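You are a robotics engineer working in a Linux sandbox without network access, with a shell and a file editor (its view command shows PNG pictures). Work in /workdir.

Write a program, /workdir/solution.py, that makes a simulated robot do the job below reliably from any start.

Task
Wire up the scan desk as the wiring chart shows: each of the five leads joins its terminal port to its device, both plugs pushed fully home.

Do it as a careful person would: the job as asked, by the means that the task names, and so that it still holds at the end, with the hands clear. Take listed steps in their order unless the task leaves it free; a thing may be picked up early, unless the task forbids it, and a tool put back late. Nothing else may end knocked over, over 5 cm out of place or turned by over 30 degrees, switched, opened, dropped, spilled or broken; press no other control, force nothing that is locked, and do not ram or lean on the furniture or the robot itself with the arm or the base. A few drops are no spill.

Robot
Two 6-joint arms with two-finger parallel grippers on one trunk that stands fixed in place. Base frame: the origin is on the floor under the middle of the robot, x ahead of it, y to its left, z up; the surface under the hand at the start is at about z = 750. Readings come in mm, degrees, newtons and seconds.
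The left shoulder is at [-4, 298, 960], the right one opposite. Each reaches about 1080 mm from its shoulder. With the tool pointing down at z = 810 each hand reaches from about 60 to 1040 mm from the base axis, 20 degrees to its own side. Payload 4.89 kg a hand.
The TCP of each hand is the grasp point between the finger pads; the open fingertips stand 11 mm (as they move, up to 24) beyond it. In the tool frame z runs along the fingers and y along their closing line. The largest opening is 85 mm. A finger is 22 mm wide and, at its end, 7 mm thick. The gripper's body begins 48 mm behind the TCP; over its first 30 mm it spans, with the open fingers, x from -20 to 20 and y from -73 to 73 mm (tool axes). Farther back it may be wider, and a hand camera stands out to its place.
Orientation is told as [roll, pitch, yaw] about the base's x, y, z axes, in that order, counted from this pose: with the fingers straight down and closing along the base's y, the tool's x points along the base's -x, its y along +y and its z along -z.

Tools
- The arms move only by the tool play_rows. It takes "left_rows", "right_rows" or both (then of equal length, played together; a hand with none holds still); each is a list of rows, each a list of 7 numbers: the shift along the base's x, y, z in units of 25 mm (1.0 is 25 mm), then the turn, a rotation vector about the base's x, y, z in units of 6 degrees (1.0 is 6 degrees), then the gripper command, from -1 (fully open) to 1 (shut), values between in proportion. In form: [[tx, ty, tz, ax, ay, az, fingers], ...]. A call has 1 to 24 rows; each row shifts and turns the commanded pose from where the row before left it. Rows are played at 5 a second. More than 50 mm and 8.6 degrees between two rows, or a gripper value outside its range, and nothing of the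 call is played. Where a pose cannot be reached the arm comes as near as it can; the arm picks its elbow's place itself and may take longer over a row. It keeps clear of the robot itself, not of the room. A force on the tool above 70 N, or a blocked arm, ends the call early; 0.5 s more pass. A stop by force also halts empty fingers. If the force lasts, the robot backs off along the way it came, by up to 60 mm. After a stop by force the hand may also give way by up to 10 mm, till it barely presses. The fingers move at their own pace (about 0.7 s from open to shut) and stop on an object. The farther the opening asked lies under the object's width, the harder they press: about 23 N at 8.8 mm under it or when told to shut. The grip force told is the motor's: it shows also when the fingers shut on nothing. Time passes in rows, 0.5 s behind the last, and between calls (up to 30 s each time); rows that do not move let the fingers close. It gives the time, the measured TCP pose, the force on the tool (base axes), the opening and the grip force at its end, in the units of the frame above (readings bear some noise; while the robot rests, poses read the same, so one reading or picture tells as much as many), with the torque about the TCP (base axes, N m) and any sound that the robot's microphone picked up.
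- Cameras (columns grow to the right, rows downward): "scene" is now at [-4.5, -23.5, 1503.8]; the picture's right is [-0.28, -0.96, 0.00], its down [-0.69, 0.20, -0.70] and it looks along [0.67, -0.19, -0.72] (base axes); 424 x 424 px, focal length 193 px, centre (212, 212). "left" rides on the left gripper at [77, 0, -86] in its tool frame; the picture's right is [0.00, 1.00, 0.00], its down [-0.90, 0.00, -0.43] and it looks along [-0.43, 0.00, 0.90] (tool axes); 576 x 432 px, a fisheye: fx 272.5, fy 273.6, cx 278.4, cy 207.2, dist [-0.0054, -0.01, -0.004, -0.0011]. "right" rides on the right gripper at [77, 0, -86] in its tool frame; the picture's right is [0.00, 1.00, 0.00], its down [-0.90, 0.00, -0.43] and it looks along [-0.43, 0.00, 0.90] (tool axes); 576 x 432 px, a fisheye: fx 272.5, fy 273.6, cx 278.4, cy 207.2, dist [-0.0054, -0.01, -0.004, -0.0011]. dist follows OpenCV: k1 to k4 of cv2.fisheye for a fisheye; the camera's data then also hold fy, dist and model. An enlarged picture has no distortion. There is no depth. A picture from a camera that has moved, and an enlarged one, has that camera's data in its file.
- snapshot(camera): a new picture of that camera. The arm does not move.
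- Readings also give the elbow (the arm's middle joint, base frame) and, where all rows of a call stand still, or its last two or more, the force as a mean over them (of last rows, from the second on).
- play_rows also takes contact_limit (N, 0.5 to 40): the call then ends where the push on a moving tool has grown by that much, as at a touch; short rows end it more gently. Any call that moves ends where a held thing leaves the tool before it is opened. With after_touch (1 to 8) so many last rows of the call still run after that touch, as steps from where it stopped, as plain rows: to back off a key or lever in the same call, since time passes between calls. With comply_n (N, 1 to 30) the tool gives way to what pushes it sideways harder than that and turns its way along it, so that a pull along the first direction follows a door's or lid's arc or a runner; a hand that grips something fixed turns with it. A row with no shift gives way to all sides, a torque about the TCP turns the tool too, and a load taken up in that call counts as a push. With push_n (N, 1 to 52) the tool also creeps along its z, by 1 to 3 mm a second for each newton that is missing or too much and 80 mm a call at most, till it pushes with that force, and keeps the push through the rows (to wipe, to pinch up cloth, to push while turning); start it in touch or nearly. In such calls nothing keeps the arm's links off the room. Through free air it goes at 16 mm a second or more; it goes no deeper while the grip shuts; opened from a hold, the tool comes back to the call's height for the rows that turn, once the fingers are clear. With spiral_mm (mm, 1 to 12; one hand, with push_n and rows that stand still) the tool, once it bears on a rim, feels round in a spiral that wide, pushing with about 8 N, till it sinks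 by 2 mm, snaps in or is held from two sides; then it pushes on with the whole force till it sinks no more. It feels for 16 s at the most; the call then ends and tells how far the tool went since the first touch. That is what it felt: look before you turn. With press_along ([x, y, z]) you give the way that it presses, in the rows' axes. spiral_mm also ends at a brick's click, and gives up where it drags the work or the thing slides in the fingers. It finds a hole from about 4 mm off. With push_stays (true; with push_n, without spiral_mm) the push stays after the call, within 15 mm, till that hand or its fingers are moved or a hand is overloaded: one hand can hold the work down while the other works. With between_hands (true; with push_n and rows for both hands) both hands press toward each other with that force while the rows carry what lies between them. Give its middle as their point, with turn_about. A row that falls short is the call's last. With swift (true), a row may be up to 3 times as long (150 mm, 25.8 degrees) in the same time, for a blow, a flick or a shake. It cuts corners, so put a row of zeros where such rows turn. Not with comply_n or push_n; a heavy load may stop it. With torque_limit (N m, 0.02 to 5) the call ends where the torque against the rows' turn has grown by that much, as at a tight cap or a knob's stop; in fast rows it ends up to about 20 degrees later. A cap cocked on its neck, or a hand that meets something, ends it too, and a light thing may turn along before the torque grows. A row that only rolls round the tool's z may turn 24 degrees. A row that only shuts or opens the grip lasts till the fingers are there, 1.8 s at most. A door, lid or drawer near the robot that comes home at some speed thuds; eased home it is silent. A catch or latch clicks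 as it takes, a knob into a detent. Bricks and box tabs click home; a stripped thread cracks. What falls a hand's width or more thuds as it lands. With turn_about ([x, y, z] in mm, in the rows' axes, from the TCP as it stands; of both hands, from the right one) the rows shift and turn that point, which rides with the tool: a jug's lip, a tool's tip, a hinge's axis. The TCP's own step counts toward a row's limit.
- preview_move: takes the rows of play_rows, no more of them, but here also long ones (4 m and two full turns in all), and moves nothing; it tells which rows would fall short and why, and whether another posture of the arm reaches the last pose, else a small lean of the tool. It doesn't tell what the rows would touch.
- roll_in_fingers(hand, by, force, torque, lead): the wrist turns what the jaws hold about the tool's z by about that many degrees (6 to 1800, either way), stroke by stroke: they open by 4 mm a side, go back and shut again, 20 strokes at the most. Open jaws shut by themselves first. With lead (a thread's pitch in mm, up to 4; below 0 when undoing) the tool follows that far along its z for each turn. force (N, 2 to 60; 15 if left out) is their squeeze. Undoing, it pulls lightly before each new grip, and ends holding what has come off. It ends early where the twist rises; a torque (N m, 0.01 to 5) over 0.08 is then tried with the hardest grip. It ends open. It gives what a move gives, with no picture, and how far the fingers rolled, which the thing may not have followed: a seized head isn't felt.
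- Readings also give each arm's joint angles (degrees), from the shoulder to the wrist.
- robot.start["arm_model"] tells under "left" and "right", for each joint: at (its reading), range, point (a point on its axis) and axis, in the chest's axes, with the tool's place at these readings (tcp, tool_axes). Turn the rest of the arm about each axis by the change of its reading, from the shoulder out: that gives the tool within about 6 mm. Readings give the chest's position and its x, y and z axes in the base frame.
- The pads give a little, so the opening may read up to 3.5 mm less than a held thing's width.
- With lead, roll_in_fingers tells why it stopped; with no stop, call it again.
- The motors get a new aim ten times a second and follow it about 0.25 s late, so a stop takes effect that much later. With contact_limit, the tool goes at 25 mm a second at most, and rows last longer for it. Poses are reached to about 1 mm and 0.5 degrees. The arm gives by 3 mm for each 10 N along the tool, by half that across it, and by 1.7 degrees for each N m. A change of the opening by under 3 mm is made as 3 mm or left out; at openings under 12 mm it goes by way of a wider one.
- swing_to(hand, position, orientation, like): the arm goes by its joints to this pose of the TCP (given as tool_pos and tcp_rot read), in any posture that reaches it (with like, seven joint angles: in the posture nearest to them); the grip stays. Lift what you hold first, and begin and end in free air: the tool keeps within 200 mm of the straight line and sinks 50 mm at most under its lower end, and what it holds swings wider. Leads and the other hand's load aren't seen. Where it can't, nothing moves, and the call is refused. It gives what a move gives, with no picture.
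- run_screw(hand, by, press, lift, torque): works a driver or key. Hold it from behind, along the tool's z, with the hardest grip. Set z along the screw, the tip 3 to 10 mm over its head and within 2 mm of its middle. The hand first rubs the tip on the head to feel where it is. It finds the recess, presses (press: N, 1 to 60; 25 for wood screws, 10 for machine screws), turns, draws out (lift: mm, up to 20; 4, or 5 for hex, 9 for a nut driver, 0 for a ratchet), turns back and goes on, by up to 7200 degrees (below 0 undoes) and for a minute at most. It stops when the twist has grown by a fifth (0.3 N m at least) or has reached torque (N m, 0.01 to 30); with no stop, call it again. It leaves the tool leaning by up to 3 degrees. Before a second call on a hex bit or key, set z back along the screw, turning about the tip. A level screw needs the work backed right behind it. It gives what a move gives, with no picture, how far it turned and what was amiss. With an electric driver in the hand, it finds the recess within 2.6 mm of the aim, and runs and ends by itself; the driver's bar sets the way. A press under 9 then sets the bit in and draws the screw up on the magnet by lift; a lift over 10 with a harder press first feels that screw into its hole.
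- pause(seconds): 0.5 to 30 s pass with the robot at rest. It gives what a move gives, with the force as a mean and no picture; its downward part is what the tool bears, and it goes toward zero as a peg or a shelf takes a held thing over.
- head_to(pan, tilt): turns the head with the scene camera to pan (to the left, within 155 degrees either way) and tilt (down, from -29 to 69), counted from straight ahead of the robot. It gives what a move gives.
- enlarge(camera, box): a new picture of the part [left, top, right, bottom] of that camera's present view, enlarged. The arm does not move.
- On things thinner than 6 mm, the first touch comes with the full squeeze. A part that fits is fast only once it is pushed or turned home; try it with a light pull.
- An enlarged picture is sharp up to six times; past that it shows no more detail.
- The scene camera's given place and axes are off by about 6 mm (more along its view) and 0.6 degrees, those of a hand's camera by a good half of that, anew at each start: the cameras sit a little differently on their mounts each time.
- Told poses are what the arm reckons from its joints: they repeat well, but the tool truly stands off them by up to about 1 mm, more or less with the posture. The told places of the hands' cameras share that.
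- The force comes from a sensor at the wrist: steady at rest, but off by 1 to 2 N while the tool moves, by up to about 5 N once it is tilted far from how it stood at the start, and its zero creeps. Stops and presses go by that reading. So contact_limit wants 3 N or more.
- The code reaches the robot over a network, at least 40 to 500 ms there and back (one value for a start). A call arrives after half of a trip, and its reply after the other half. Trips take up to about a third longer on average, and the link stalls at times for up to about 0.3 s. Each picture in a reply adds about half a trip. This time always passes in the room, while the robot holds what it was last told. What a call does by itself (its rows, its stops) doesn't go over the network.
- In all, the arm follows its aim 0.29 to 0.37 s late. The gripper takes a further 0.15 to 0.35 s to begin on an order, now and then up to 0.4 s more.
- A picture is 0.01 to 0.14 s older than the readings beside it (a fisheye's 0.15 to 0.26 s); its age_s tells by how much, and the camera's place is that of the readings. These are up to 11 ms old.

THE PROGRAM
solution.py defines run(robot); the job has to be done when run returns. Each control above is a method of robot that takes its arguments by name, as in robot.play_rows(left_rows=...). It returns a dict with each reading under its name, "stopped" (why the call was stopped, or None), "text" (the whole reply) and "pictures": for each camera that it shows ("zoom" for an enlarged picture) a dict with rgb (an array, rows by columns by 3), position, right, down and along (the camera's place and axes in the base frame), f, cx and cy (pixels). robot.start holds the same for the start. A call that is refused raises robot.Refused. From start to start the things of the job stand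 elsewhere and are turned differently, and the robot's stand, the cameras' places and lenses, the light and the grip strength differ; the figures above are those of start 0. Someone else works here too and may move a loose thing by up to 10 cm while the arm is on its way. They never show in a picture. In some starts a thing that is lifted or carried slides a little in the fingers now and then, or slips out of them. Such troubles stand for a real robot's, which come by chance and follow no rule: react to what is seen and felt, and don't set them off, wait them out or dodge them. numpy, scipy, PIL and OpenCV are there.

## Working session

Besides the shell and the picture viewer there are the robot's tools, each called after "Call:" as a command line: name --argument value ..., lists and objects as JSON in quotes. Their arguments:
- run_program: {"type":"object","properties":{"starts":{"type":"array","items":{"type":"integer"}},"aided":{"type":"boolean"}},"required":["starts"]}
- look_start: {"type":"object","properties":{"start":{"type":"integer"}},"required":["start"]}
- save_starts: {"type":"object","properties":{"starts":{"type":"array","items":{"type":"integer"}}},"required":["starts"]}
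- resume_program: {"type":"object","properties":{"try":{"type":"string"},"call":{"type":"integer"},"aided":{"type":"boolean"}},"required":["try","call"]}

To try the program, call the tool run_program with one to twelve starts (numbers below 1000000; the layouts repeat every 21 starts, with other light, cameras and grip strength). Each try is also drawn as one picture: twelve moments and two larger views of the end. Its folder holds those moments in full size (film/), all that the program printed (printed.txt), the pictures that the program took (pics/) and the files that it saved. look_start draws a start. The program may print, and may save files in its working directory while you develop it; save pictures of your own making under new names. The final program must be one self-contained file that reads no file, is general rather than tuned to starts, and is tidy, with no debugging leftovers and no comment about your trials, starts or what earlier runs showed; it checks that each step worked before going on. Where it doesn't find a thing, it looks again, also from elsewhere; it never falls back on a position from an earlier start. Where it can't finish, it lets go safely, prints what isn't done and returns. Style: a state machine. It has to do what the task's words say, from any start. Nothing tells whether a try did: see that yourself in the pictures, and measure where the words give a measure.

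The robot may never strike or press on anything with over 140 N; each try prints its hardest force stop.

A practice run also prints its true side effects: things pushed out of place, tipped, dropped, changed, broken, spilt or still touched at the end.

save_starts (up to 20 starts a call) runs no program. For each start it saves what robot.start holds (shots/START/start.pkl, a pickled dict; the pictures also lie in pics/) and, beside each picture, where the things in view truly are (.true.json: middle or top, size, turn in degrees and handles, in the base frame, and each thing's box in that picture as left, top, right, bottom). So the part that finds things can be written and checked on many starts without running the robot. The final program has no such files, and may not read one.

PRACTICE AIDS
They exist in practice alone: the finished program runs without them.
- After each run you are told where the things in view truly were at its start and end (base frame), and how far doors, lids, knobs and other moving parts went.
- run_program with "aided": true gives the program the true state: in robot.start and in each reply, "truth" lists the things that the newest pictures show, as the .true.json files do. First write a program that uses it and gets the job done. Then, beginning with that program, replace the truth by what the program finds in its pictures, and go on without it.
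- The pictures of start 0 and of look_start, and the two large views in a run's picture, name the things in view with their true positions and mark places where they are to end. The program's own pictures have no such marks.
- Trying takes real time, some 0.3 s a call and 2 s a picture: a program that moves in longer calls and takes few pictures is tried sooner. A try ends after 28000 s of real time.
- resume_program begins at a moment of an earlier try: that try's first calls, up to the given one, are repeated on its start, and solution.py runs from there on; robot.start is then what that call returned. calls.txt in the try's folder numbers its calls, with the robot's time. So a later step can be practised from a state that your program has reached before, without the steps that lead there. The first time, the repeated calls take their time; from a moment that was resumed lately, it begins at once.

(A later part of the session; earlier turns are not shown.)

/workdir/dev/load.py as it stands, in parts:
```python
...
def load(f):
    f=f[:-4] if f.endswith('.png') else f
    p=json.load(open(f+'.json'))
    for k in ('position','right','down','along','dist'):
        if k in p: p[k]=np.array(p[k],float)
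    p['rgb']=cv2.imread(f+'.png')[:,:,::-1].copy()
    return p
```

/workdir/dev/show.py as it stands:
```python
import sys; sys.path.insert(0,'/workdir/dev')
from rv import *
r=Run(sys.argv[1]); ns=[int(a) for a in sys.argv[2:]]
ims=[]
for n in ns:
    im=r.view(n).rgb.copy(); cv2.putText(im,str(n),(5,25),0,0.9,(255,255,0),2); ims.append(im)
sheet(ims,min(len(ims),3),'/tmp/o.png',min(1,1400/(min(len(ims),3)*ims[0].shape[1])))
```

Call:
run_program --starts '[37,22,33,41]' --aided true

```text
start 37: the program ran to its end; ended at 975 s after 582 calls; force stops 0; side effects: none; picture: runs/019_start37/film.png
truly, at the start (base frame, mm): green lead middle [589.0, 1.0, 748.0]; green plug middle [715.0, 65.0, 755.0], turned -77.0 degrees; green plug middle [731.0, 1.0, 755.0], turned -77.0 degrees; blue lead middle [650.0, -131.0, 754.0]; blue plug middle [783.0, -88.0, 755.0], turned -83.0 degrees; blue plug middle [793.0, -153.0, 755.0], turned -89.0 degrees; red lead middle [719.0, -140.0, 752.0]; red plug middle [857.0, -137.0, 755.0], turned -104.0 degrees; red plug middle [850.0, -203.0, 755.0], turned -101.0 degrees; yellow lead middle [673.0, -414.0, 752.0]; yellow plug middle [817.0, -408.0, 756.0], turned -101.0 degrees; yellow plug middle [804.0, -473.0, 756.0], turned -101.0 degrees; purple lead middle [725.0, -576.0, 752.0]; purple plug middle [868.0, -556.0, 755.0], turned -95.0 degrees; purple plug middle [862.0, -622.0, 755.0], turned -95.0 degrees
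truly, at the end (base frame, mm): green lead middle [777.0, -79.0, 769.0]; green plug middle [900.0, 75.0, 792.0], turned -90.0 degrees; green plug middle [900.0, -235.0, 792.0], turned -90.0 degrees; blue lead middle [769.0, -162.0, 769.0]; blue plug middle [900.0, -70.0, 793.0], turned -90.0 degrees; blue plug middle [900.0, -190.0, 793.0], turned -89.0 degrees; red lead middle [770.0, -333.0, 772.0]; red plug middle [899.0, -281.0, 794.0], turned -88.0 degrees; red plug middle [901.0, -460.0, 793.0], turned -90.0 degrees; yellow lead middle [770.0, -436.0, 766.0]; yellow plug middle [902.0, -325.0, 793.0], turned -90.0 degrees; yellow plug middle [903.0, -567.0, 793.0], turned -90.0 degrees; purple lead middle [788.0, -508.0, 768.0]; purple plug middle [903.0, -370.0, 793.0], turned -90.0 degrees; purple plug middle [903.0, -692.0, 793.0], turned -91.0 degrees

start 22: the program ran to its end; ended at 1089 s after 585 calls; force stops 4, the hardest at 102 N; side effects: none; picture: runs/019_start22/film.png
truly, at the start (base frame, mm): green lead middle [662.0, 104.0, 752.0]; green plug middle [804.0, 98.0, 755.0], turned -106.0 degrees; green plug middle [786.0, 34.0, 755.0], turned -106.0 degrees; blue lead middle [675.0, -154.0, 752.0]; blue plug middle [799.0, -82.0, 755.0], turned -72.0 degrees; blue plug middle [816.0, -146.0, 755.0], turned -75.0 degrees; red lead middle [690.0, -293.0, 752.0]; red plug middle [806.0, -227.0, 755.0], turned -76.0 degrees; red plug middle [842.0, -290.0, 755.0], turned -79.0 degrees; yellow lead middle [724.0, -439.0, 752.0]; yellow plug middle [868.0, -445.0, 756.0], turned -106.0 degrees; yellow plug middle [850.0, -509.0, 756.0], turned -106.0 degrees; purple lead middle [683.0, -609.0, 752.0]; purple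 plug middle [828.0, -612.0, 755.0], turned -104.0 degrees; purple plug middle [811.0, -676.0, 755.0], turned -105.0 degrees
truly, at the end (base frame, mm): green lead middle [662.0, 104.0, 752.0]; green plug middle [804.0, 98.0, 755.0], turned -106.0 degrees; green plug middle [786.0, 34.0, 755.0], turned -106.0 degrees; blue lead middle [763.0, -110.0, 761.0]; blue plug middle [900.0, -70.0, 793.0], turned -90.0 degrees; blue plug middle [894.0, -171.0, 762.0], turned -115.0 degrees; red lead middle [824.0, -255.0, 776.0]; red plug middle [849.0, -129.0, 764.0], turned 178.0 degrees; red plug middle [900.0, -460.0, 793.0], turned -91.0 degrees; yellow lead middle [724.0, -439.0, 752.0]; yellow plug middle [868.0, -445.0, 756.0], turned -106.0 degrees; yellow plug middle [850.0, -509.0, 756.0], turned -106.0 degrees; purple lead middle [777.0, -535.0, 770.0]; purple plug middle [903.0, -370.0, 793.0], turned -90.0 degrees; purple plug middle [898.0, -692.0, 793.0], turned -90.0 degrees
shift_plug: the right arm was stopped: stopped in row 14 (right hand): the force on the tool passed its limit at 70 N (the readings are from after the stop); the commanded pose is now the measured one
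shift_plug: the right arm was stopped: stopped in row 15 (right hand): the force on the tool passed its limit at 81 N (the readings are from after the stop); the commanded pose is now the measured one
shift_plug: the right arm fell 16 mm short of its aim
recover: the right arm was stopped: stopped in row 3 (right hand): the force on the tool passed its limit at 102 N (the readings are from after the stop); the commanded pose is now the measured one
Not done: 1 plug(s) of the lead in row 3 of the chart are not seen to be home.
Not done: 2 plug(s) of the lead in row 4 of the chart are not seen to be home.
Not done: 2 plug(s) of the lead in row 2 of the chart are not seen to be home.
Not done: 1 plug(s) of the lead in row 5 of the chart are not seen to be home.

start 33: the program ran to its end; ended at 742 s after 491 calls; force stops 0; side effects: none; picture: runs/019_start33/film.png
truly, at the start (base frame, mm): green lead middle [697.0, 90.0, 752.0]; green plug middle [839.0, 87.0, 755.0], turned -104.0 degrees; green plug middle [823.0, 23.0, 755.0], turned -105.0 degrees; blue lead middle [714.0, -82.0, 752.0]; blue plug middle [851.0, -118.0, 755.0], turned -118.0 degrees; blue plug middle [820.0, -177.0, 755.0], turned -118.0 degrees; red lead middle [727.0, -283.0, 753.0]; red plug middle [867.0, -257.0, 755.0], turned -92.0 degrees; red plug middle [865.0, -322.0, 755.0], turned -93.0 degrees; yellow lead middle [733.0, -413.0, 752.0]; yellow plug middle [872.0, -374.0, 756.0], turned -94.0 degrees; yellow plug middle [873.0, -440.0, 756.0], turned -89.0 degrees; purple lead middle [683.0, -630.0, 752.0]; purple plug middle [787.0, -529.0, 755.0], turned -59.0 degrees; purple plug middle [821.0, -586.0, 755.0], turned -59.0 degrees
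truly, at the end (base frame, mm): green lead middle [697.0, 90.0, 752.0]; green plug middle [839.0, 87.0, 755.0], turned -104.0 degrees; green plug middle [823.0, 23.0, 755.0], turned -105.0 degrees; blue lead middle [763.0, -135.0, 769.0]; blue plug middle [900.0, -70.0, 793.0], turned -90.0 degrees; blue plug middle [900.0, -190.0, 793.0], turned -90.0 degrees; red lead middle [765.0, -378.0, 767.0]; red plug middle [900.0, -280.0, 792.0], turned -89.0 degrees; yellow lead middle [763.0, -408.0, 764.0]; yellow plug middle [902.0, -325.0, 793.0], turned -90.0 degrees; yellow plug middle [882.0, -542.0, 764.0], turned -129.0 degrees; purple lead middle [779.0, -529.0, 768.0]; purple plug middle [903.0, -370.0, 793.0], turned -90.0 degrees; purple plug middle [903.0, -692.0, 793.0], turned -90.0 degrees
shift_plug: the plug can't be laid free
shift_plug: the right arm fell 47 mm short of its aim
recover: the right arm fell 39 mm short of its aim
Not done: 1 plug(s) of the lead in row 4 of the chart are not seen to be home.
Not done: 2 plug(s) of the lead in row 2 of the chart are not seen to be home.

start 41: the program ran to its end; ended at 898 s after 602 calls; force stops 0; side effects: none; picture: runs/019_start41/film.png
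truly, at the start (base frame, mm): green lead middle [717.0, -14.0, 752.0]; green plug middle [839.0, 56.0, 755.0], turned -76.0 degrees; green plug middle [861.0, -7.0, 755.0], turned -74.0 degrees; blue lead middle [729.0, -42.0, 754.0]; blue plug middle [869.0, -65.0, 755.0], turned -111.0 degrees; blue plug middle [847.0, -114.0, 755.0], turned -100.0 degrees; red lead middle [723.0, -310.0, 752.0]; red plug middle [814.0, -201.0, 755.0], turned -53.0 degrees; red plug middle [854.0, -254.0, 755.0], turned -53.0 degrees; yellow lead middle [676.0, -478.0, 752.0]; yellow plug middle [817.0, -444.0, 756.0], turned -90.0 degrees; yellow plug middle [817.0, -510.0, 756.0], turned -89.0 degrees; purple lead middle [655.0, -553.0, 754.0]; purple plug middle [790.0, -584.0, 755.0], turned -118.0 degrees; purple plug middle [774.0, -646.0, 755.0], turned -110.0 degrees
truly, at the end (base frame, mm): green lead middle [777.0, -79.0, 768.0]; green plug middle [900.0, 75.0, 792.0], turned -90.0 degrees; green plug middle [900.0, -235.0, 792.0], turned -90.0 degrees; blue lead middle [764.0, -140.0, 766.0]; blue plug middle [900.0, -70.0, 793.0], turned -90.0 degrees; blue plug middle [900.0, -190.0, 792.0], turned -90.0 degrees; red lead middle [769.0, -392.0, 768.0]; yellow lead middle [769.0, -432.0, 767.0]; yellow plug middle [902.0, -325.0, 793.0], turned -91.0 degrees; yellow plug middle [903.0, -567.0, 793.0], turned -90.0 degrees; purple lead middle [780.0, -535.0, 769.0]; purple plug middle [903.0, -370.0, 793.0], turned -89.0 degrees; purple plug middle [903.0, -692.0, 793.0], turned -90.0 degrees
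```

```bash
cd /workdir && python dev/sum.py 019; grep "^mounts" runs/019*/log.txt | cut -c1-150; awk '/^== shift_plug/{buf=""} {buf=buf"\n"$0} /^!!/{print buf; buf=""}' runs/019_start22/log.txt | cut -c1-330
```

```text
##### 019_start22
 
  86 s1 v25 (812 -79 755 h18 0.89) t(0.8,2) a(0.2,0) c1:-0.0/.00 c1:-4.3/.01 c1:-0.0/.00  s7 
 217 s4 v47 (820 -221 755 h33 0.89) t(0.7,2) a(0.4,0) c4:-5.2/.91 PUSH NOSNAP[-22.95] c4:-1.0/.14 c4:-3.6/.06 c4:-2.2/.14 
 330 s9 v62 (823 -680 756 h-14 0.89) t(0.4,1) a(0.2,0) c9:-5.5/.81 PUSH NOSNAP[-32.38] c9:-4.2/.81 PUSH NOSNAP[-32.79] c9:-4.7/.81 PUSH NOSNAP[-32.95] c9:-4.9/.81 PUSH NOSNAP[-33.25] c9:-5.5/.80 PUSH NOSNAP[-33.62] c9:-5.8/.81 PUSH NOSNAP[-33.49] c9:-5.7/.81 PUSH NOSNAP[-32.39] c9:-4.6/.81 PUSH NOSNAP[-32.82]  s2  s1 
 731 s4 v97 (889 -268 758 r90 p1 h45 0.90) shift@-10c3L> v101 (829 -250 758 r90 p0 h17 0.88) shift@-6Hc1> !!the right arm was stopped: stopped in row   s6 
 867 s4 v116 (860 -246 758 r90 p0 h10 0.92) shift@-18c2L> v120 (787 -272 758 r90 p-0 h-7 0.92) shift@-6Hc1> v124 (829 -266 758 r90 p0 h-0 0.92) shift@-2c2L> v128 (857 -241 759 r99 p3 h3 0.92) shift@-2Hc2> !!the right arm was stopped: stopped in row  
1010 s4 v135 (869 -152 761 r44 p21 h18 0.70) shift@-6c4L> v139 (843 -134 760 r104 p16 h27 0.92) shift@-6Hc1> POP !!the right arm fell 16 mm short of its aim !!the right arm was stopped: stopped in row  END 1088
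##### 019_start33
 
  69 s1 v25 (864 -125 755 h-28 0.90) t(0.2,2) a(0.3,0) c1:-0.7/.15 c1:0.0/.00 c1:0.0/.00  s2 
 174 s9 v47 (831 -580 756 h31 0.89) t(0.6,1) a(0.2,0) c9:-5.7/.81 PUSH OK[-29.10] c  s7 
 279 s4 v65 (882 -254 755 h10 0.90) t(0.1,1) a(0.3,0) c4:-4.7/.90 PUSH OK[-30.02] c  s6  s1 SEARCH 
 435 s5 v92 (884 -374 756 h-3 0.87) shift@-88c10> v96 (794 -364 756 h-11 0.90) t(0.2,2) a(0.1,0) c5:-5.8/.91 PUSH OK[-29.71] c 
 532 s8 v106 (885 -440 756 h0 0.86) shift@-43c13L> v110 (806 -559 758 r90 p0 h8 0.91) shift@-14c0L> v114 (854 -542 757 r90 p10 h8 0.91) shift@-14c0L> v118 (865 -496 758 r88 p11 h31 0.91) shift@-10c1L> v122 (888 -525 759 r94 p11 h30 0.91) !!the plug can't be laid free 
 659 s8 v128 (889 -525 758 r93 p11 h30 0.92) shift@-30Hc3L> v132 (856 -591 757 r90 p4 h11 0.92) shift@-10c1L> v136 (859 -492 757 r90 p8 h45 0.91) shift@-10Hc1> !!the right arm fell 47 mm short of its aim !!the right arm fell 39 mm short of its aim END 741
##### 019_start37
 
  77 s9 v24 (874 -623 756 h-5 0.89) t(0.4,1) a(0.1,0) c9:-5.7/.82 PUSH OK[-29.96] c  s6 
 203 s1 v42 (797 -87 755 h8 0.90) shift@2c1> v46 (817 -67 755 h1 0.90) t(0.8,2) a(0.4,0) c1:-1.4/.13 c1:0.0/.00 c1:-2.7/.06  s7  s2 
 406 s4 v76 (875 -123 755 h50 0.89) t(0.5,2) a(0.2,0) c4:-5.5/.91 PUSH OK[-29.04] c  s1 SEARCH 
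 536 s5 v95 (829 -411 756 h-11 0.93) shift@2c7L> v99 (812 -370 756 h-17 0.89) shift@-65c8> v103 POP (754 -340 756 h-14 0.90) t(0.5,2) a(0.7,0) c c7:0.0/.00 c7:0.0/.00 c7:0.0/.00 c c5:-5.4/.90 PUSH OK[-30.22] c c4:-1.2/.90 c c  s8  s7 SEARCH 
 814 s0 v143 (728 68 755 h13 0.90) t(0.4,2) a(0.2,0) c0:-4.5/.91 PUSH OK[-29.26] c  s3 c c4:-1.3/.90 c c c c c c c c END 974
##### 019_start41
  s7 
 118 s4 v32 (825 -193 755 h37 0.89) t(1.1,2) a(0.1,0) c4:-5.2/.91 PUSH OK[-28.76] c  s2 
 228 s1 v50 (883 -70 755 h-23 0.90) t(1.3,2) a(0.1,1) c1:-1.1/.15 c1:-2.1/.06 c1:-5.5/.02  s6 
 336 s9 v72 (783 -653 755 h-46 0.90) t(1.0,2) a(0.3,0) c9:-5.7/.82 PUSH NOSNAP[-32.90] c9:-5.9/.82 PUSH NOSNAP[-33.03] c9:-5.7/.81 PUSH NOSNAP[-33.00] c9:-5.7/.82 PUSH NOSNAP[-33.00] c9:-5.5/.82 PUSH OK[-30.16] c  s1 SEARCH 
 549 s5 v95 (828 -444 756 h-0 0.88) shift@-164c20> v99 (739 -405 756 h-33 0.90) shift@-14c0L> v103 (819 -341 756 h-20 0.90) t(1.1,2) a(0.0,0) c5:-5.5/.90 PUSH OK[-29.52] c 
 670 s8 v113 (778 -488 756 h-36 0.90) shift@-6Hc1> v117 (798 -522 756 h-41 0.90) ok SEARCH 
 754 s0 v128 (852 60 755 h14 0.89) t(0.6,2) a(0.1,0) c0:-5.3/.91 PUSH OK[-28.29] c0:-1.1/.90  s3 c c c c c c c c c c END 898
runs/019_start22/log.txt:mounts [1.4 1.2 -3.0 0.2 -0.3 -0.1] [4.1 0.7 0.2 -0.0 -0.1 -0.2] errors [0.2 0.2 0.3] x [914.8 914.7 914.7 914.7 914.7 914.8 
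runs/019_start33/log.txt:mounts [-4.3 0.2 0.1 0.0 -0.2 0.0] [1.8 4.1 0.1 -0.1 -0.2 0.1] errors [0.3 0.6 1.1] x [914.6 914.7 914.7 914.7 914.6 914.7 91
runs/019_start37/log.txt:mounts [0.5 4.0 -6.3 0.1 -0.2 -0.3] [-0.4 -1.0 3.8 -0.0 0.0 0.3] errors [0.3 0.3 0.3] x [914.2 914.4 914.5 914.5 914.5 914.5 
runs/019_start41/log.txt:mounts [-2.5 -1.7 1.1 -0.1 -0.3 -0.4] [-1.7 -0.7 -2.0 -0.0 -0.4 0.1] errors [0.4 0.6 1.3] x [914.1 914.3 914.2 914.3 914.3 91

== shift_plug 4
   spot 35.27 (868.7 -229.2 755.0 | 0.0 0.0 25.0)
   holds 110 lean [0.0 0.0] take -6.00 cost 1.80 8.50
    . 782.60 r 7 p [823.3 -252.2 838.8] e [0.0 -0.5 0.2] F [0.0 0.4 -0.6] w 50.00  stops so far: 1, the hardest at 70 N
   hover 104 10.34
    . 785.10 r 4 p [823.5 -251.2 834.7] e [0.2 0.5 0.1] F [0.0 0.0 -0.3] w 16.90  stops so far: 1, the hardest at 70 N
    . 788.30 r 11 p [823.6 -251.1 783.8] e [0.3 0.6 -0.8] F [0.2 0.0 0.0] w 16.90  stops so far: 1, the hardest at 70 N
    . 790.20 r 4 p [823.8 -251.1 777.8] e [0.5 0.6 -0.8] F [-0.2 -0.6 0.2] w 16.90  stops so far: 1, the hardest at 70 N
    . 792.00 r 2 p [823.7 -251.1 777.9] e [0.4 0.6 -0.7] F [-0.2 -0.5 0.2] w 10.10  stops so far: 1, the hardest at 70 N
    . 795.70 r 15 p [868.8 -246.1 823.2] e [-0.7 -1.0 39.5] F [-0.2 0.7 -0.3] w 10.10 stopped in row 14 (right hand): the force on the tool passed its limit at 70 N (the readings are from after th stops so far: 2, the hardest at 70 N
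!! the right arm was stopped: stopped in row 14 (right hand): the force on the tool passed its limit at 70 N (the readings are from after the stop); the commanded pose is now the measured one

== shift_plug 4
   spot 21.49 (866.8 -120.5 755.0 | 0.0 0.0 25.0)
   holds 108 lean [0.0 0.0] take -2.00 cost 2.20 8.50
    . 986.10 r 7 p [855.1 -240.8 838.8] e [0.1 0.5 0.2] F [0.3 -0.4 -0.4] w 50.00  stops so far: 2, the hardest at 70 N
   hover 131 11.33
    . 988.50 r 4 p [855.0 -241.9 834.7] e [0.0 -0.6 0.1] F [0.2 -0.3 0.0] w 20.20  stops so far: 2, the hardest at 70 N
    . 991.90 r 11 p [855.1 -240.7 784.0] e [0.1 0.6 -0.6] F [0.2 -0.7 -0.3] w 20.20  stops so far: 2, the hardest at 70 N
    . 993.70 r 4 p [855.0 -240.6 778.4] e [0.0 0.7 -0.2] F [0.6 -0.7 -0.4] w 20.20  stops so far: 2, the hardest at 70 N
    . 995.60 r 2 p [855.0 -240.6 778.7] e [0.0 0.7 0.1] F [0.2 -0.4 0.5] w 10.10  stops so far: 2, the hardest at 70 N
    . 999.60 r 15 p [872.5 -132.4 822.3] e [1.3 2.3 38.6] F [-0.7 1.0 -1.2] w 10.10 stopped in row 15 (right hand): the force on the tool passed its limit at 81 N (the readings are from after th stops so far: 3, the hardest at 81 N
!! the right arm was stopped: stopped in row 15 (right hand): the force on the tool passed its limit at 81 N (the readings are from after the stop); the commanded pose is now the measured one

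== shift_plug 4
   spot 31.95 (863.2 -114.2 755.0 | 0.0 0.0 25.0)
   holds 110 lean [0.0 0.0] take -6.00 cost 1.80 8.50
    . 1061.90 r 8 p [838.3 -136.6 838.6] e [0.3 0.0 0.0] F [0.1 -0.2 -0.1] w 50.00  stops so far: 3, the hardest at 81 N
   hover 142 14.00
    . 1064.40 r 4 p [838.1 -136.7 834.9] e [0.1 -0.1 0.3] F [-0.2 -0.4 -0.4] w 20.90  stops so far: 3, the hardest at 81 N
    . 1067.70 r 11 p [837.9 -136.6 783.9] e [-0.1 0.0 -0.7] F [-0.1 -1.2 -0.5] w 20.90  stops so far: 3, the hardest at 81 N
    . 1069.50 r 4 p [837.8 -136.6 778.7] e [-0.2 0.0 0.1] F [0.1 -0.5 -0.3] w 20.90  stops so far: 3, the hardest at 81 N
    . 1071.40 r 2 p [837.8 -136.5 778.8] e [-0.2 0.1 0.2] F [0.4 -1.1 -0.4] w 10.10  stops so far: 3, the hardest at 81 N
    . 1075.50 r 15 p [862.0 -130.5 784.0] e [-2.2 -0.5 0.3] F [-12.2 -2.0 3.1] w 10.10  heard: pop stops so far: 3, the hardest at 81 N
    . 1077.20 r 4 p [862.2 -129.9 781.3] e [0.2 0.6 9.1] F [-1.9 -0.2 0.9] w 10.10 stopped in row 3 (right hand): the force on the tool changed by as much as was asked; the commanded pose now l stops so far: 3, the hardest at 81 N
    . 1080.40 r 2 p [863.6 -129.9 779.8] e [1.6 0.6 -1.5] F [-0.8 1.2 1.0] w 18.40  stops so far: 3, the hardest at 81 N
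    . 1082.10 r 3 p [868.7 -151.7 800.5] e [-7.2 10.0 -10.1] F [-29.9 15.2 -12.6] w 16.60  stops so far: 3, the hardest at 81 N
!! the right arm fell 16 mm short of its aim

== recover 4
    . 1083.60 r 3 p [876.2 -158.1 818.3] e [-6.3 26.0 -10.2] F [-3.8 -1.8 -1.7] w 18.70 stopped in row 3 (right hand): the force on the tool passed its limit at 102 N (the readings are from after th stops so far: 4, the hardest at 102 N
!! the right arm was stopped: stopped in row 3 (right hand): the force on the tool passed its limit at 102 N (the readings are from after the stop); the commanded pose is now the measured one
```

```bash
cd /workdir && grep -c "False$" runs/01[5-8]*/log.txt | grep -v ":0"; grep -h "pressed.*True False" runs/01[5-8]*/log.txt | head; grep -n -m1 -B12 "stops so far" runs/019_start22/log.txt | cut -c1-220; echo ....; awk '/^== check_socket 9/{f=1} f' runs/019_start22/log.txt | cut -c1-125 | head -48
```

```text
runs/015_start0/log.txt:1
runs/015_start10/log.txt:5
runs/015_start2/log.txt:5
runs/015_start3/log.txt:1
runs/018_start37/log.txt:13
   pressed nose -27.19 True False
   pressed nose -27.42 True False
   pressed nose -27.17 True False
223-   seated 55 4 [-5.2 -1.0 -0.0] (909.5 -281.8 792.3 | -0.1 -0.1 4.0) 0.91
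224-      truth red plug err [0.0 -0.8 0.3] hd 5.00 tilt 93 [785.0, 798.0]
225-== push_home 4
226-    . 275.60 r 2 p [839.4 -286.8 866.8] e [-0.6 -0.2 0.6] F [1.5 -0.4 -0.2] w 50.00 
227-    . 277.50 r 4 p [842.1 -286.7 862.9] e [0.7 -0.2 0.5] F [0.7 0.0 0.0] w 20.20 
228-    . 280.80 r 11 p [858.1 -285.4 815.3] e [-0.3 -0.1 -0.1] F [0.3 -0.6 -0.2] w 20.20 
229-    . 282.70 r 4 p [860.4 -285.5 809.3] e [-0.1 -0.3 -0.5] F [0.3 0.2 -0.4] w 20.20 
230-    . 284.80 r 2 p [860.0 -285.5 809.6] e [-0.5 -0.3 -0.2] F [-0.9 0.0 -0.3] w 3.60 
231-    . 286.20 r 2 p [862.5 -285.7 809.3] e [-2.5 -0.5 -0.5] F [-9.0 -0.6 -0.2] w 3.20 
232-   push -34.02 8.10
233-    . 287.70 r 2 p [863.5 -285.8 809.1] e [-3.0 -0.6 -0.7] F [-11.4 -1.7 -0.7] w 3.20 
234-   push -33.02 10.50
235:    . 289.50 r 2 p [858.1 -283.1 801.4] e [-9.9 2.1 -8.4] F [16.3 1.1 17.0] w 2.90 stopped in row 2 (right hand): the force on the tool passed its limit at 70 N (the readings are from after the stops so far: 1, the h
....
== check_socket 9
    . 383.60 r 13 p [884.9 -692.3 919.1] e [0.0 -0.1 0.2] F [0.9 -0.8 -0.5] w 50.40  stops so far: 1, the hardest at 70 N
   seated 70 9 [-5.5 0.1 -0.1] (909.5 -692.6 792.3 | 0.0 0.2 0.4) 0.81
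      truth purple plug err [-0.5 -0.7 -0.6] hd 1.00 tilt 91 [787.0, 799.0]
== push_home 9
    . 385.90 r 2 p [839.6 -693.0 865.8] e [-0.2 0.0 -0.6] F [0.7 -0.1 -0.6] w 50.40  stops so far: 1, the hardest at 70 N
    . 387.80 r 4 p [841.8 -693.5 862.9] e [0.6 -0.5 0.3] F [0.4 -0.8 0.1] w 19.40  stops so far: 1, the hardest at 70 N
    . 391.10 r 11 p [858.3 -692.0 815.8] e [0.0 0.9 0.2] F [0.5 0.1 0.0] w 19.40  stops so far: 1, the hardest at 70 N
    . 393.00 r 4 p [860.3 -691.7 810.0] e [-0.0 1.2 -0.0] F [0.7 -0.6 0.2] w 19.40  stops so far: 1, the hardest at 70 N
    . 395.00 r 2 p [860.3 -691.6 810.1] e [-0.0 1.3 0.1] F [0.8 -0.2 0.0] w 6.80  stops so far: 1, the hardest at 70 N
    . 396.50 r 2 p [860.9 -692.7 809.4] e [-3.9 0.2 -0.6] F [-9.9 0.3 0.8] w 6.80  stops so far: 1, the hardest at 70 N
   push -35.61 10.70
    . 398.00 r 2 p [861.4 -692.6 809.6] e [-4.9 0.3 -0.4] F [-14.4 -0.3 1.8] w 6.80  stops so far: 1, the hardest at 70 N
   push -35.15 15.20
    . 399.50 r 2 p [863.8 -692.4 811.9] e [-4.0 0.5 1.9] F [-12.5 0.3 4.3] w 4.00  stops so far: 1, the hardest at 70 N
   push -32.71 13.30
    . 401.00 r 2 p [864.1 -692.4 811.9] e [-5.2 0.5 1.7] F [-16.1 0.4 4.7] w 4.00  stops so far: 1, the hardest at 70 N
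   push -32.45 16.90
    . 402.50 r 2 p [864.2 -692.4 811.9] e [-6.6 0.5 1.4] F [-18.5 0.0 3.8] w 4.00  stops so far: 1, the hardest at 70 N
   push -32.41 19.30
    . 404.00 r 2 p [864.1 -692.6 812.0] e [-8.2 0.3 1.3] F [-22.0 2.1 4.7] w 4.00  stops so far: 1, the hardest at 70 N
   push -32.58 22.80
    . 405.40 r 2 p [864.4 -692.7 812.1] e [-9.4 0.2 1.1] F [-28.8 2.2 5.3] w 4.00  stops so far: 1, the hardest at 70 N
   push -32.38 29.60
   pressed nose -32.38 True False
    . 406.70 r 1 p [863.7 -692.6 812.2] e [-2.1 0.3 1.2] F [-1.8 -2.1 2.5] w 4.00  stops so far: 1, the hardest at 70 N
    . 409.00 r 2 p [863.7 -692.4 812.0] e [0.0 0.2 -0.2] F [0.7 -0.3 -0.4] w 15.80  stops so far: 1, the hardest at 70 N
    . 410.70 r 3 p [849.3 -691.8 852.8] e [0.9 0.6 -1.7] F [0.3 -0.1 -0.5] w 15.80  stops so far: 1, the hardest at 70 N
== check_socket 9
    . 412.60 r 4 p [885.1 -692.0 919.6] e [0.2 0.2 0.7] F [0.5 -1.1 -0.4] w 50.00  stops so far: 1, the hardest at 70 N
   seated 71 9 [-4.2 0.1 -0.1] (910.8 -692.6 792.3 | 0.0 0.2 0.4) 0.81
      truth purple plug err [-0.2 -0.7 -0.6] hd 1.00 tilt 91 [786.0, 799.0]
== push_home 9
    . 414.60 r 2 p [840.9 -693.3 866.3] e [-0.2 -0.3 -0.1] F [0.3 -0.7 -0.2] w 50.00  stops so far: 1, the hardest at 70 N
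    . 416.50 r 4 p [842.8 -693.0 862.6] e [0.3 0.0 -0.0] F [0.3 -0.3 -0.5] w 20.20  stops so far: 1, the hardest at 70 N
    . 419.70 r 10 p [859.8 -692.9 815.5] e [0.2 0.0 -0.1] F [0.5 -0.4 0.0] w 20.20  stops so far: 1, the hardest at 70 N
    . 421.50 r 4 p [861.8 -692.9 809.8] e [0.2 -0.0 -0.2] F [0.1 0.1 -0.3] w 20.20  stops so far: 1, the hardest at 70 N
    . 423.70 r 2 p [861.0 -692.9 811.6] e [-0.6 -0.0 1.6] F [-1.9 -0.6 2.7] w 4.30  stops so far: 1, the hardest at 70 N
    . 425.10 r 2 p [861.9 -693.2 811.3] e [-4.2 -0.3 1.3] F [-14.2 -0.3 4.4] w 4.30  stops so far: 1, the hardest at 70 N
   push -34.72 12.30
    . 426.60 r 2 p [862.4 -693.4 811.2] e [-5.2 -0.5 1.2] F [-16.1 1.8 5.1] w 4.30  stops so far: 1, the hardest at 70 N
   push -34.25 14.20
    . 428.10 r 2 p [863.1 -693.2 811.2] e [-6.0 -0.4 1.1] F [-19.0 1.9 5.9] w 4.30  stops so far: 1, the hardest at 70 N
   push -33.62 17.10
    . 429.60 r 2 p [863.6 -693.3 811.4] e [-7.0 -0.5 1.2] F [-21.6 1.6 4.7] w 4.30  stops so far: 1, the hardest at 70 N
   push -33.19 19.70
    . 431.00 r 2 p [863.9 -693.4 811.4] e [-8.2 -0.6 1.2] F [-25.5 1.8 4.8] w 4.30  stops so far: 1, the hardest at 70 N
   push -32.95 23.60
```

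```bash
cd /workdir && cat > /tmp/t4.py <<'E'
import glob,re,numpy as np
for d in sorted(glob.glob('/workdir/runs/01[78]_*')):
    L=open(d+'/log.txt').read().split('\n'); out={}; F=[]
    for l in L:
        if l.startswith('== press'): sock=int(l.split()[2]); F=[]; D=[]
        if l.startswith('   push'): F.append(float(l.split()[2])); D.append(float(l.split()[1]))
        if l.startswith('    .') and 'snap' in l: k=len(F)
        if l.startswith('   pressed') and l.endswith('True'):
            kind='L' if sock in(5,8) else 'A' if sock in (6,9) else 'U'
            out.setdefault(kind,[]).append((max(F[:k] or [0]),D[-1]))
    print(d[-7:],' '.join('%s F%.0f-%.0f d%.1f-%.1f'%(k,min(x[0] for x in v),max(x[0] for x in v),min(x[1] for x in v),max(x[1] for x in v)) for k,v in sorted(out.items())))
E
python /tmp/t4.py; python dev/show.py 019_start22 97 101 116 128 135 139; cp /tmp/o.png /tmp/o1.png; python dev/show.py 019_start33 106 110 114 118 128 136
```

```text
start23 A F16-16 d12.4-12.7 L F16-16 d12.5-12.5 U F15-16 d9.0-10.1
start25 A F13-15 d12.0-12.3 L F14-14 d12.0-12.2 U F13-16 d8.4-10.6
start26 A F14-15 d12.4-13.2 L F13-16 d12.1-12.9 U F12-16 d9.3-9.8
start30 A F14-15 d12.3-12.6 L F17-17 d12.4-12.9 U F13-15 d9.2-9.9
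start31 A F15-15 d12.7-12.7 L F13-13 d12.3-12.3 U F12-16 d9.1-10.3
start34 A F14-15 d12.2-12.8 L F14-15 d12.1-12.9 U F13-16 d8.8-9.6
start35 A F15-16 d11.8-12.2 L F13-16 d12.4-12.7 U F13-16 d8.6-10.0
start36 A F13-15 d11.8-12.2 L F13-16 d11.9-12.4 U F13-16 d8.6-10.1
start38 A F14-15 d12.6-12.8 L F12-14 d12.6-12.7 U F13-16 d9.4-10.2
start39 A F15-15 d12.9-13.2 L F12-12 d12.6-13.3 U F13-16 d9.4-9.9
start41 A F14-16 d12.4-12.5 L F12-13 d12.0-12.5 U F13-16 d9.0-9.8
start84 A F15-16 d12.1-12.5 L F16-16 d11.9-12.0 U F15-17 d8.4-9.2
start22 A F13-15 d12.5-13.0 L F15-16 d12.5-12.8 U F12-17 d7.9-9.4
start24 A F14-14 d12.3-12.4 L F13-17 d12.2-12.6 U F13-16 d8.8-9.3
start27 A F15-16 d12.1-12.7 L F13-16 d11.9-12.3 U F14-16 d8.7-10.1
start28 A F15-16 d11.9-12.1 L F13-14 d12.1-12.2 U F15-16 d8.8-9.6
start29 A F15-15 d12.3-12.8 L F12-12 d12.4-12.4 U F13-16 d9.2-9.9
start32 A F14-14 d12.2-12.6 L F14-15 d11.9-12.2 U F15-17 d8.3-9.3
start33 A F15-15 d12.8-12.8 L F14-16 d12.0-12.2 U F13-16 d8.9-10.0
start37 A F14-16 d12.4-12.4 L F14-14 d12.3-12.3 U F12-16 d7.2-9.3
start40 A F15-15 d11.9-12.5 L F14-20 d12.0-12.0 U F13-16 d8.9-10.2
start52 A F14-15 d11.8-12.6 L F14-15 d12.1-12.1 U F14-16 d8.6-8.9
start55 A F13-13 d11.8-12.1 L F12-14 d12.1-12.4 U F13-15 d8.4-9.3
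start60 A F14-16 d11.6-11.7 L F14-15 d12.1-12.2 U F13-17 d8.6-9.5
```

View /tmp/o1.png

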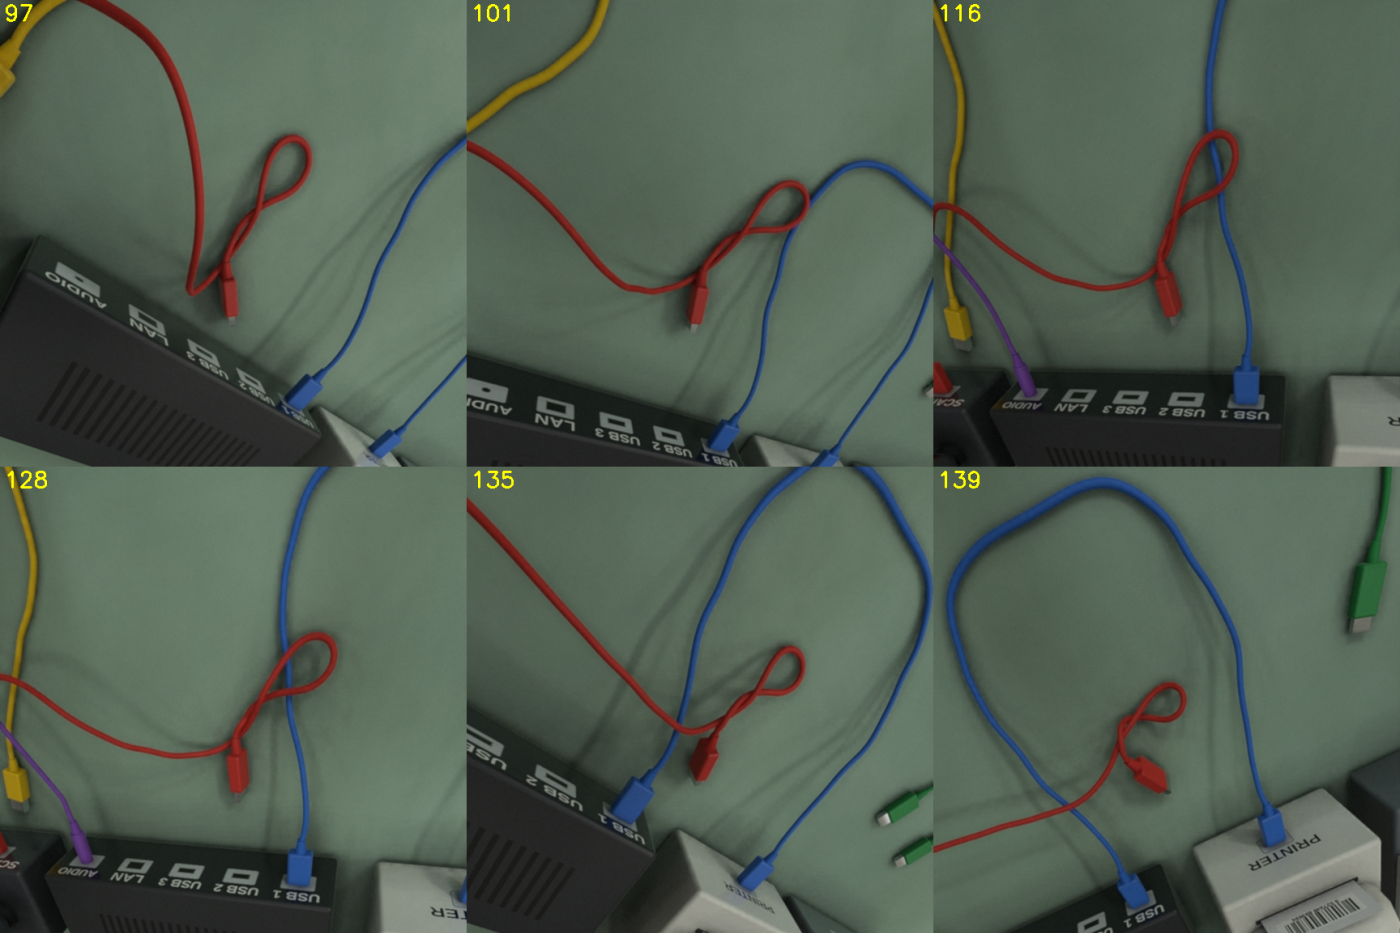

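View /tmp/o.png

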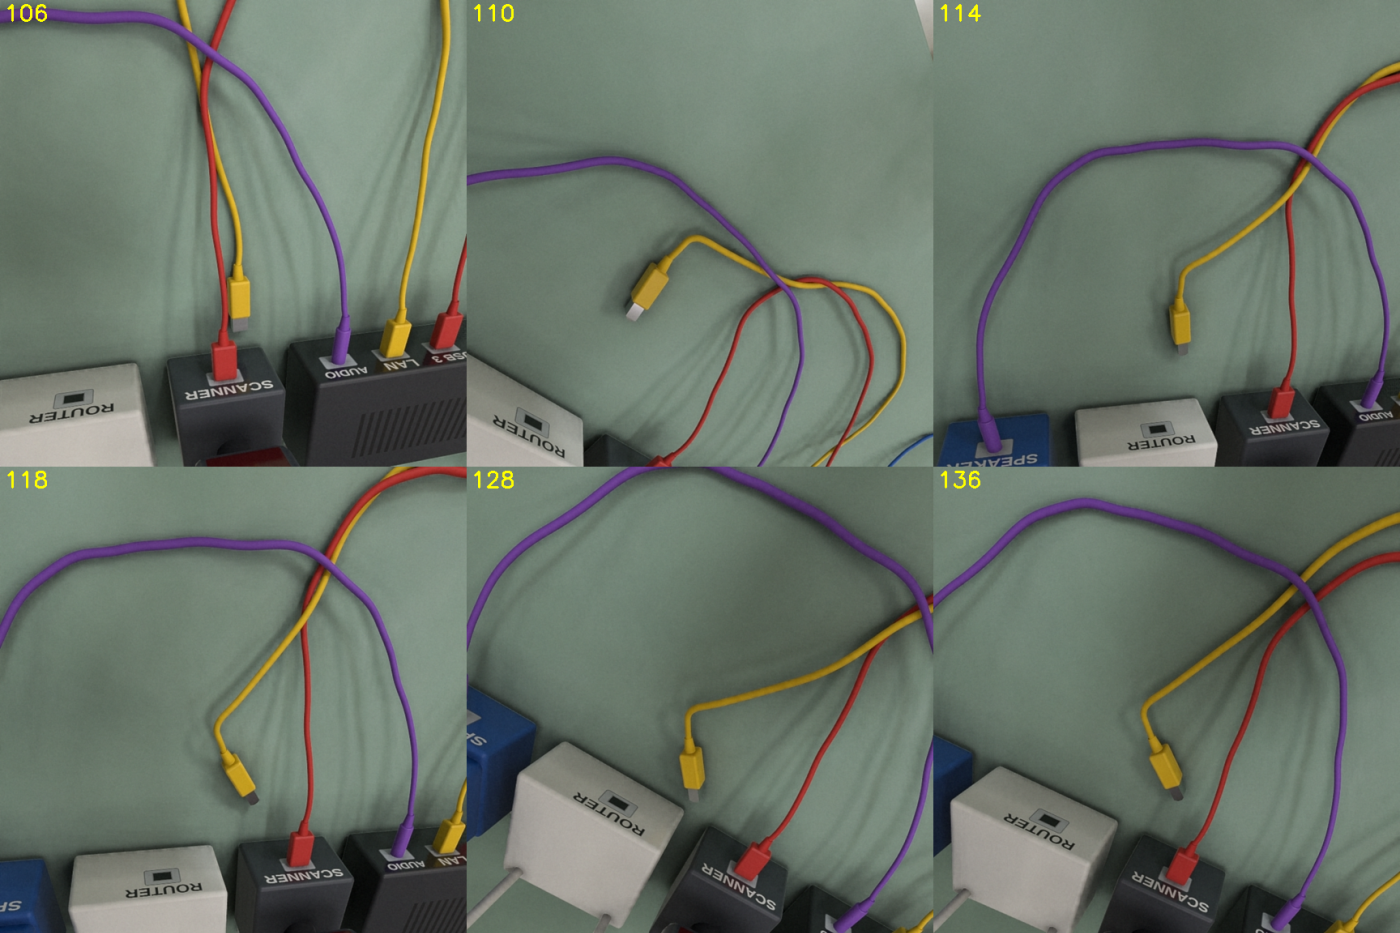

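```bash
cd /workdir && tail -22 runs/019_start33/log.txt | cut -c1-330; grep -h "out of reach\|as far as the arm" runs/01[5-9]*/log.txt | sed 's/.*w [0-9.]* //' | sed 's/row [0-9]*//g; s/by [0-9.]* mm and [0-9.]* deg.*//' | sort | uniq -c | sort -rn | head; python - <<'E'
import pickle,glob
s=pickle.load(open(sorted(glob.glob('/workdir/shots/*/start.pkl'))[0],'rb'))
import pprint; pprint.pprint(s['arm_model'],width=220)
E
```

```text
   fit 137 (859.3 -491.7 757.2 | 89.6 8.2 44.6) 0.91
      truth yellow plug err [0.1 0.3 0.1] hd -45.00 tilt 81 [748.0, 770.0]
   cover [] [0, 0] [True, True]
    . 721.60 r 6 p [803.8 -568.7 996.7] e [0.2 -0.3 -0.2] F [0.6 -0.4 0.5] w 50.00 
   cover [] [0, 0] [True, True]
== shift_plug 8
   spot 13.23 (861.2 -554.5 756.5 | 0.0 0.0 25.0)
   holds 106 lean [0.0 0.0] take -10.00 cost 1.40 8.50
    . 725.20 r 7 p [852.4 -498.6 838.8] e [0.1 0.0 0.2] F [-0.1 -0.2 1.3] w 50.00 
   hover 139 13.59
    . 726.80 r 4 p [852.4 -498.8 834.4] e [0.1 -0.2 -0.2] F [-0.3 0.1 1.2] w 20.00 
    . 729.50 r 10 p [851.9 -498.6 784.3] e [-0.4 0.0 -0.3] F [0.5 0.3 0.5] w 20.00 
    . 731.00 r 4 p [852.0 -498.5 778.2] e [-0.3 0.1 -0.4] F [0.1 0.2 0.7] w 20.00 
    . 732.80 r 2 p [852.0 -498.5 778.3] e [-0.3 0.1 -0.3] F [0.2 0.3 1.1] w 12.80 
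    . 735.70 r 15 p [856.1 -553.8 827.3] e [-2.4 18.2 43.6] F [-0.9 -1.5 0.7] w 12.80  right hand out of reach, approached as far as the arm can: row 11 (row 11: joint 3 at its end (1 is at the shoulder); short by 8.0 mm and 6.0 degrees)
!! the right arm fell 47 mm short of its aim
== recover 8
    . 737.20 r 2 p [856.1 -553.6 827.4] e [0.0 0.2 0.1] F [-0.6 -1.6 0.9] w 22.00 
    . 738.20 r 3 p [856.5 -556.7 832.7] e [-12.3 21.5 -30.2] F [-1.4 -1.2 0.7] w 22.00  right hand out of reach, approached as far as the arm can: row 1 (row 1: joint 3 at its end (1 is at the shoulder); short by 9.0 mm and 0.0 degrees)
!! the right arm fell 39 mm short of its aim
== finish 8
    . 741.60 r 13 p [448.8 -749.9 1099.7] e [-1.2 0.1 -0.3] F [0.3 0.1 0.2] w 21.60 
      7 (: joint 6 at its end (1 is at the shoulder); short 
      2 (: joint 3, 6 at its end (1 is at the shoulder); short 
      2 (: joint 3 at its end (1 is at the shoulder); short 
{'left': {'at': [27.63, 5.83, 0.0, 87.24, 93.0, 90.02, 27.61],
          'axis': [[0.0, 0.0, -1.0], [0.4637, 0.886, 0.0], [0.0, 0.0, 0.0], [0.4637, 0.886, 0.0], [-0.4637, -0.886, 0.0], [0.886, -0.4637, -0.0011], [0.0008, -0.0009, 1.0]],
          'point': [[60.0, 420.0, 0.0], [-4.0, 297.7, 0.0], [-4.0, 297.7, 0.0], [95.0, 393.8, 422.8], [441.8, 212.3, 401.9], [382.9, 99.7, 401.9], [471.4, 53.5, 301.7]],
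          'range': [[-170.0, 170.0], [-95.0, 112.0], [0.0, 0.0], [2.0, 164.0], [-66.0, 273.0], [-170.0, 170.0], [-175.0, 175.0]],
          'slides': [False, False, False, False, False, False, False],
          'tcp': [471.3, 53.6, 159.7],
          'tool_axes': [[-1.0, 0.0003, 0.0008], [0.0003, 1.0, 0.0009], [-0.0008, 0.0009, -1.0]]},
 'right': {'at': [-28.47, 4.68, 0.0, 99.59, 104.35, 89.96, -28.41],
           'axis': [[0.0, 0.0, 1.0], [0.4767, 0.8791, 0.0], [0.0, 0.0, 0.0], [0.4767, 0.8791, 0.0], [-0.4767, -0.8791, 0.0], [-0.8791, 0.4767, -0.0012], [0.0014, 0.0, -1.0]],
           'point': [[60.0, -420.0, 0.0], [125.8, -298.7, 0.0], [125.8, -298.7, 0.0], [93.9, -430.4, 423.6], [427.8, -611.5, 326.9], [488.3, -499.8, 326.9], [576.4, -547.5, 227.0]],
           'range': [[-170.0, 170.0], [-95.0, 112.0], [0.0, 0.0], [2.0, 164.0], [-66.0, 273.0], [-170.0, 170.0], [-175.0, 175.0]],
           'slides': [False, False, False, False, False, False, False],
           'tcp': [576.6, -547.5, 85.0],
           'tool_axes': [[-1.0, 0.001, -0.0014], [0.001, 1.0, 0.0], [0.0014, 0.0, -1.0]]}}
```

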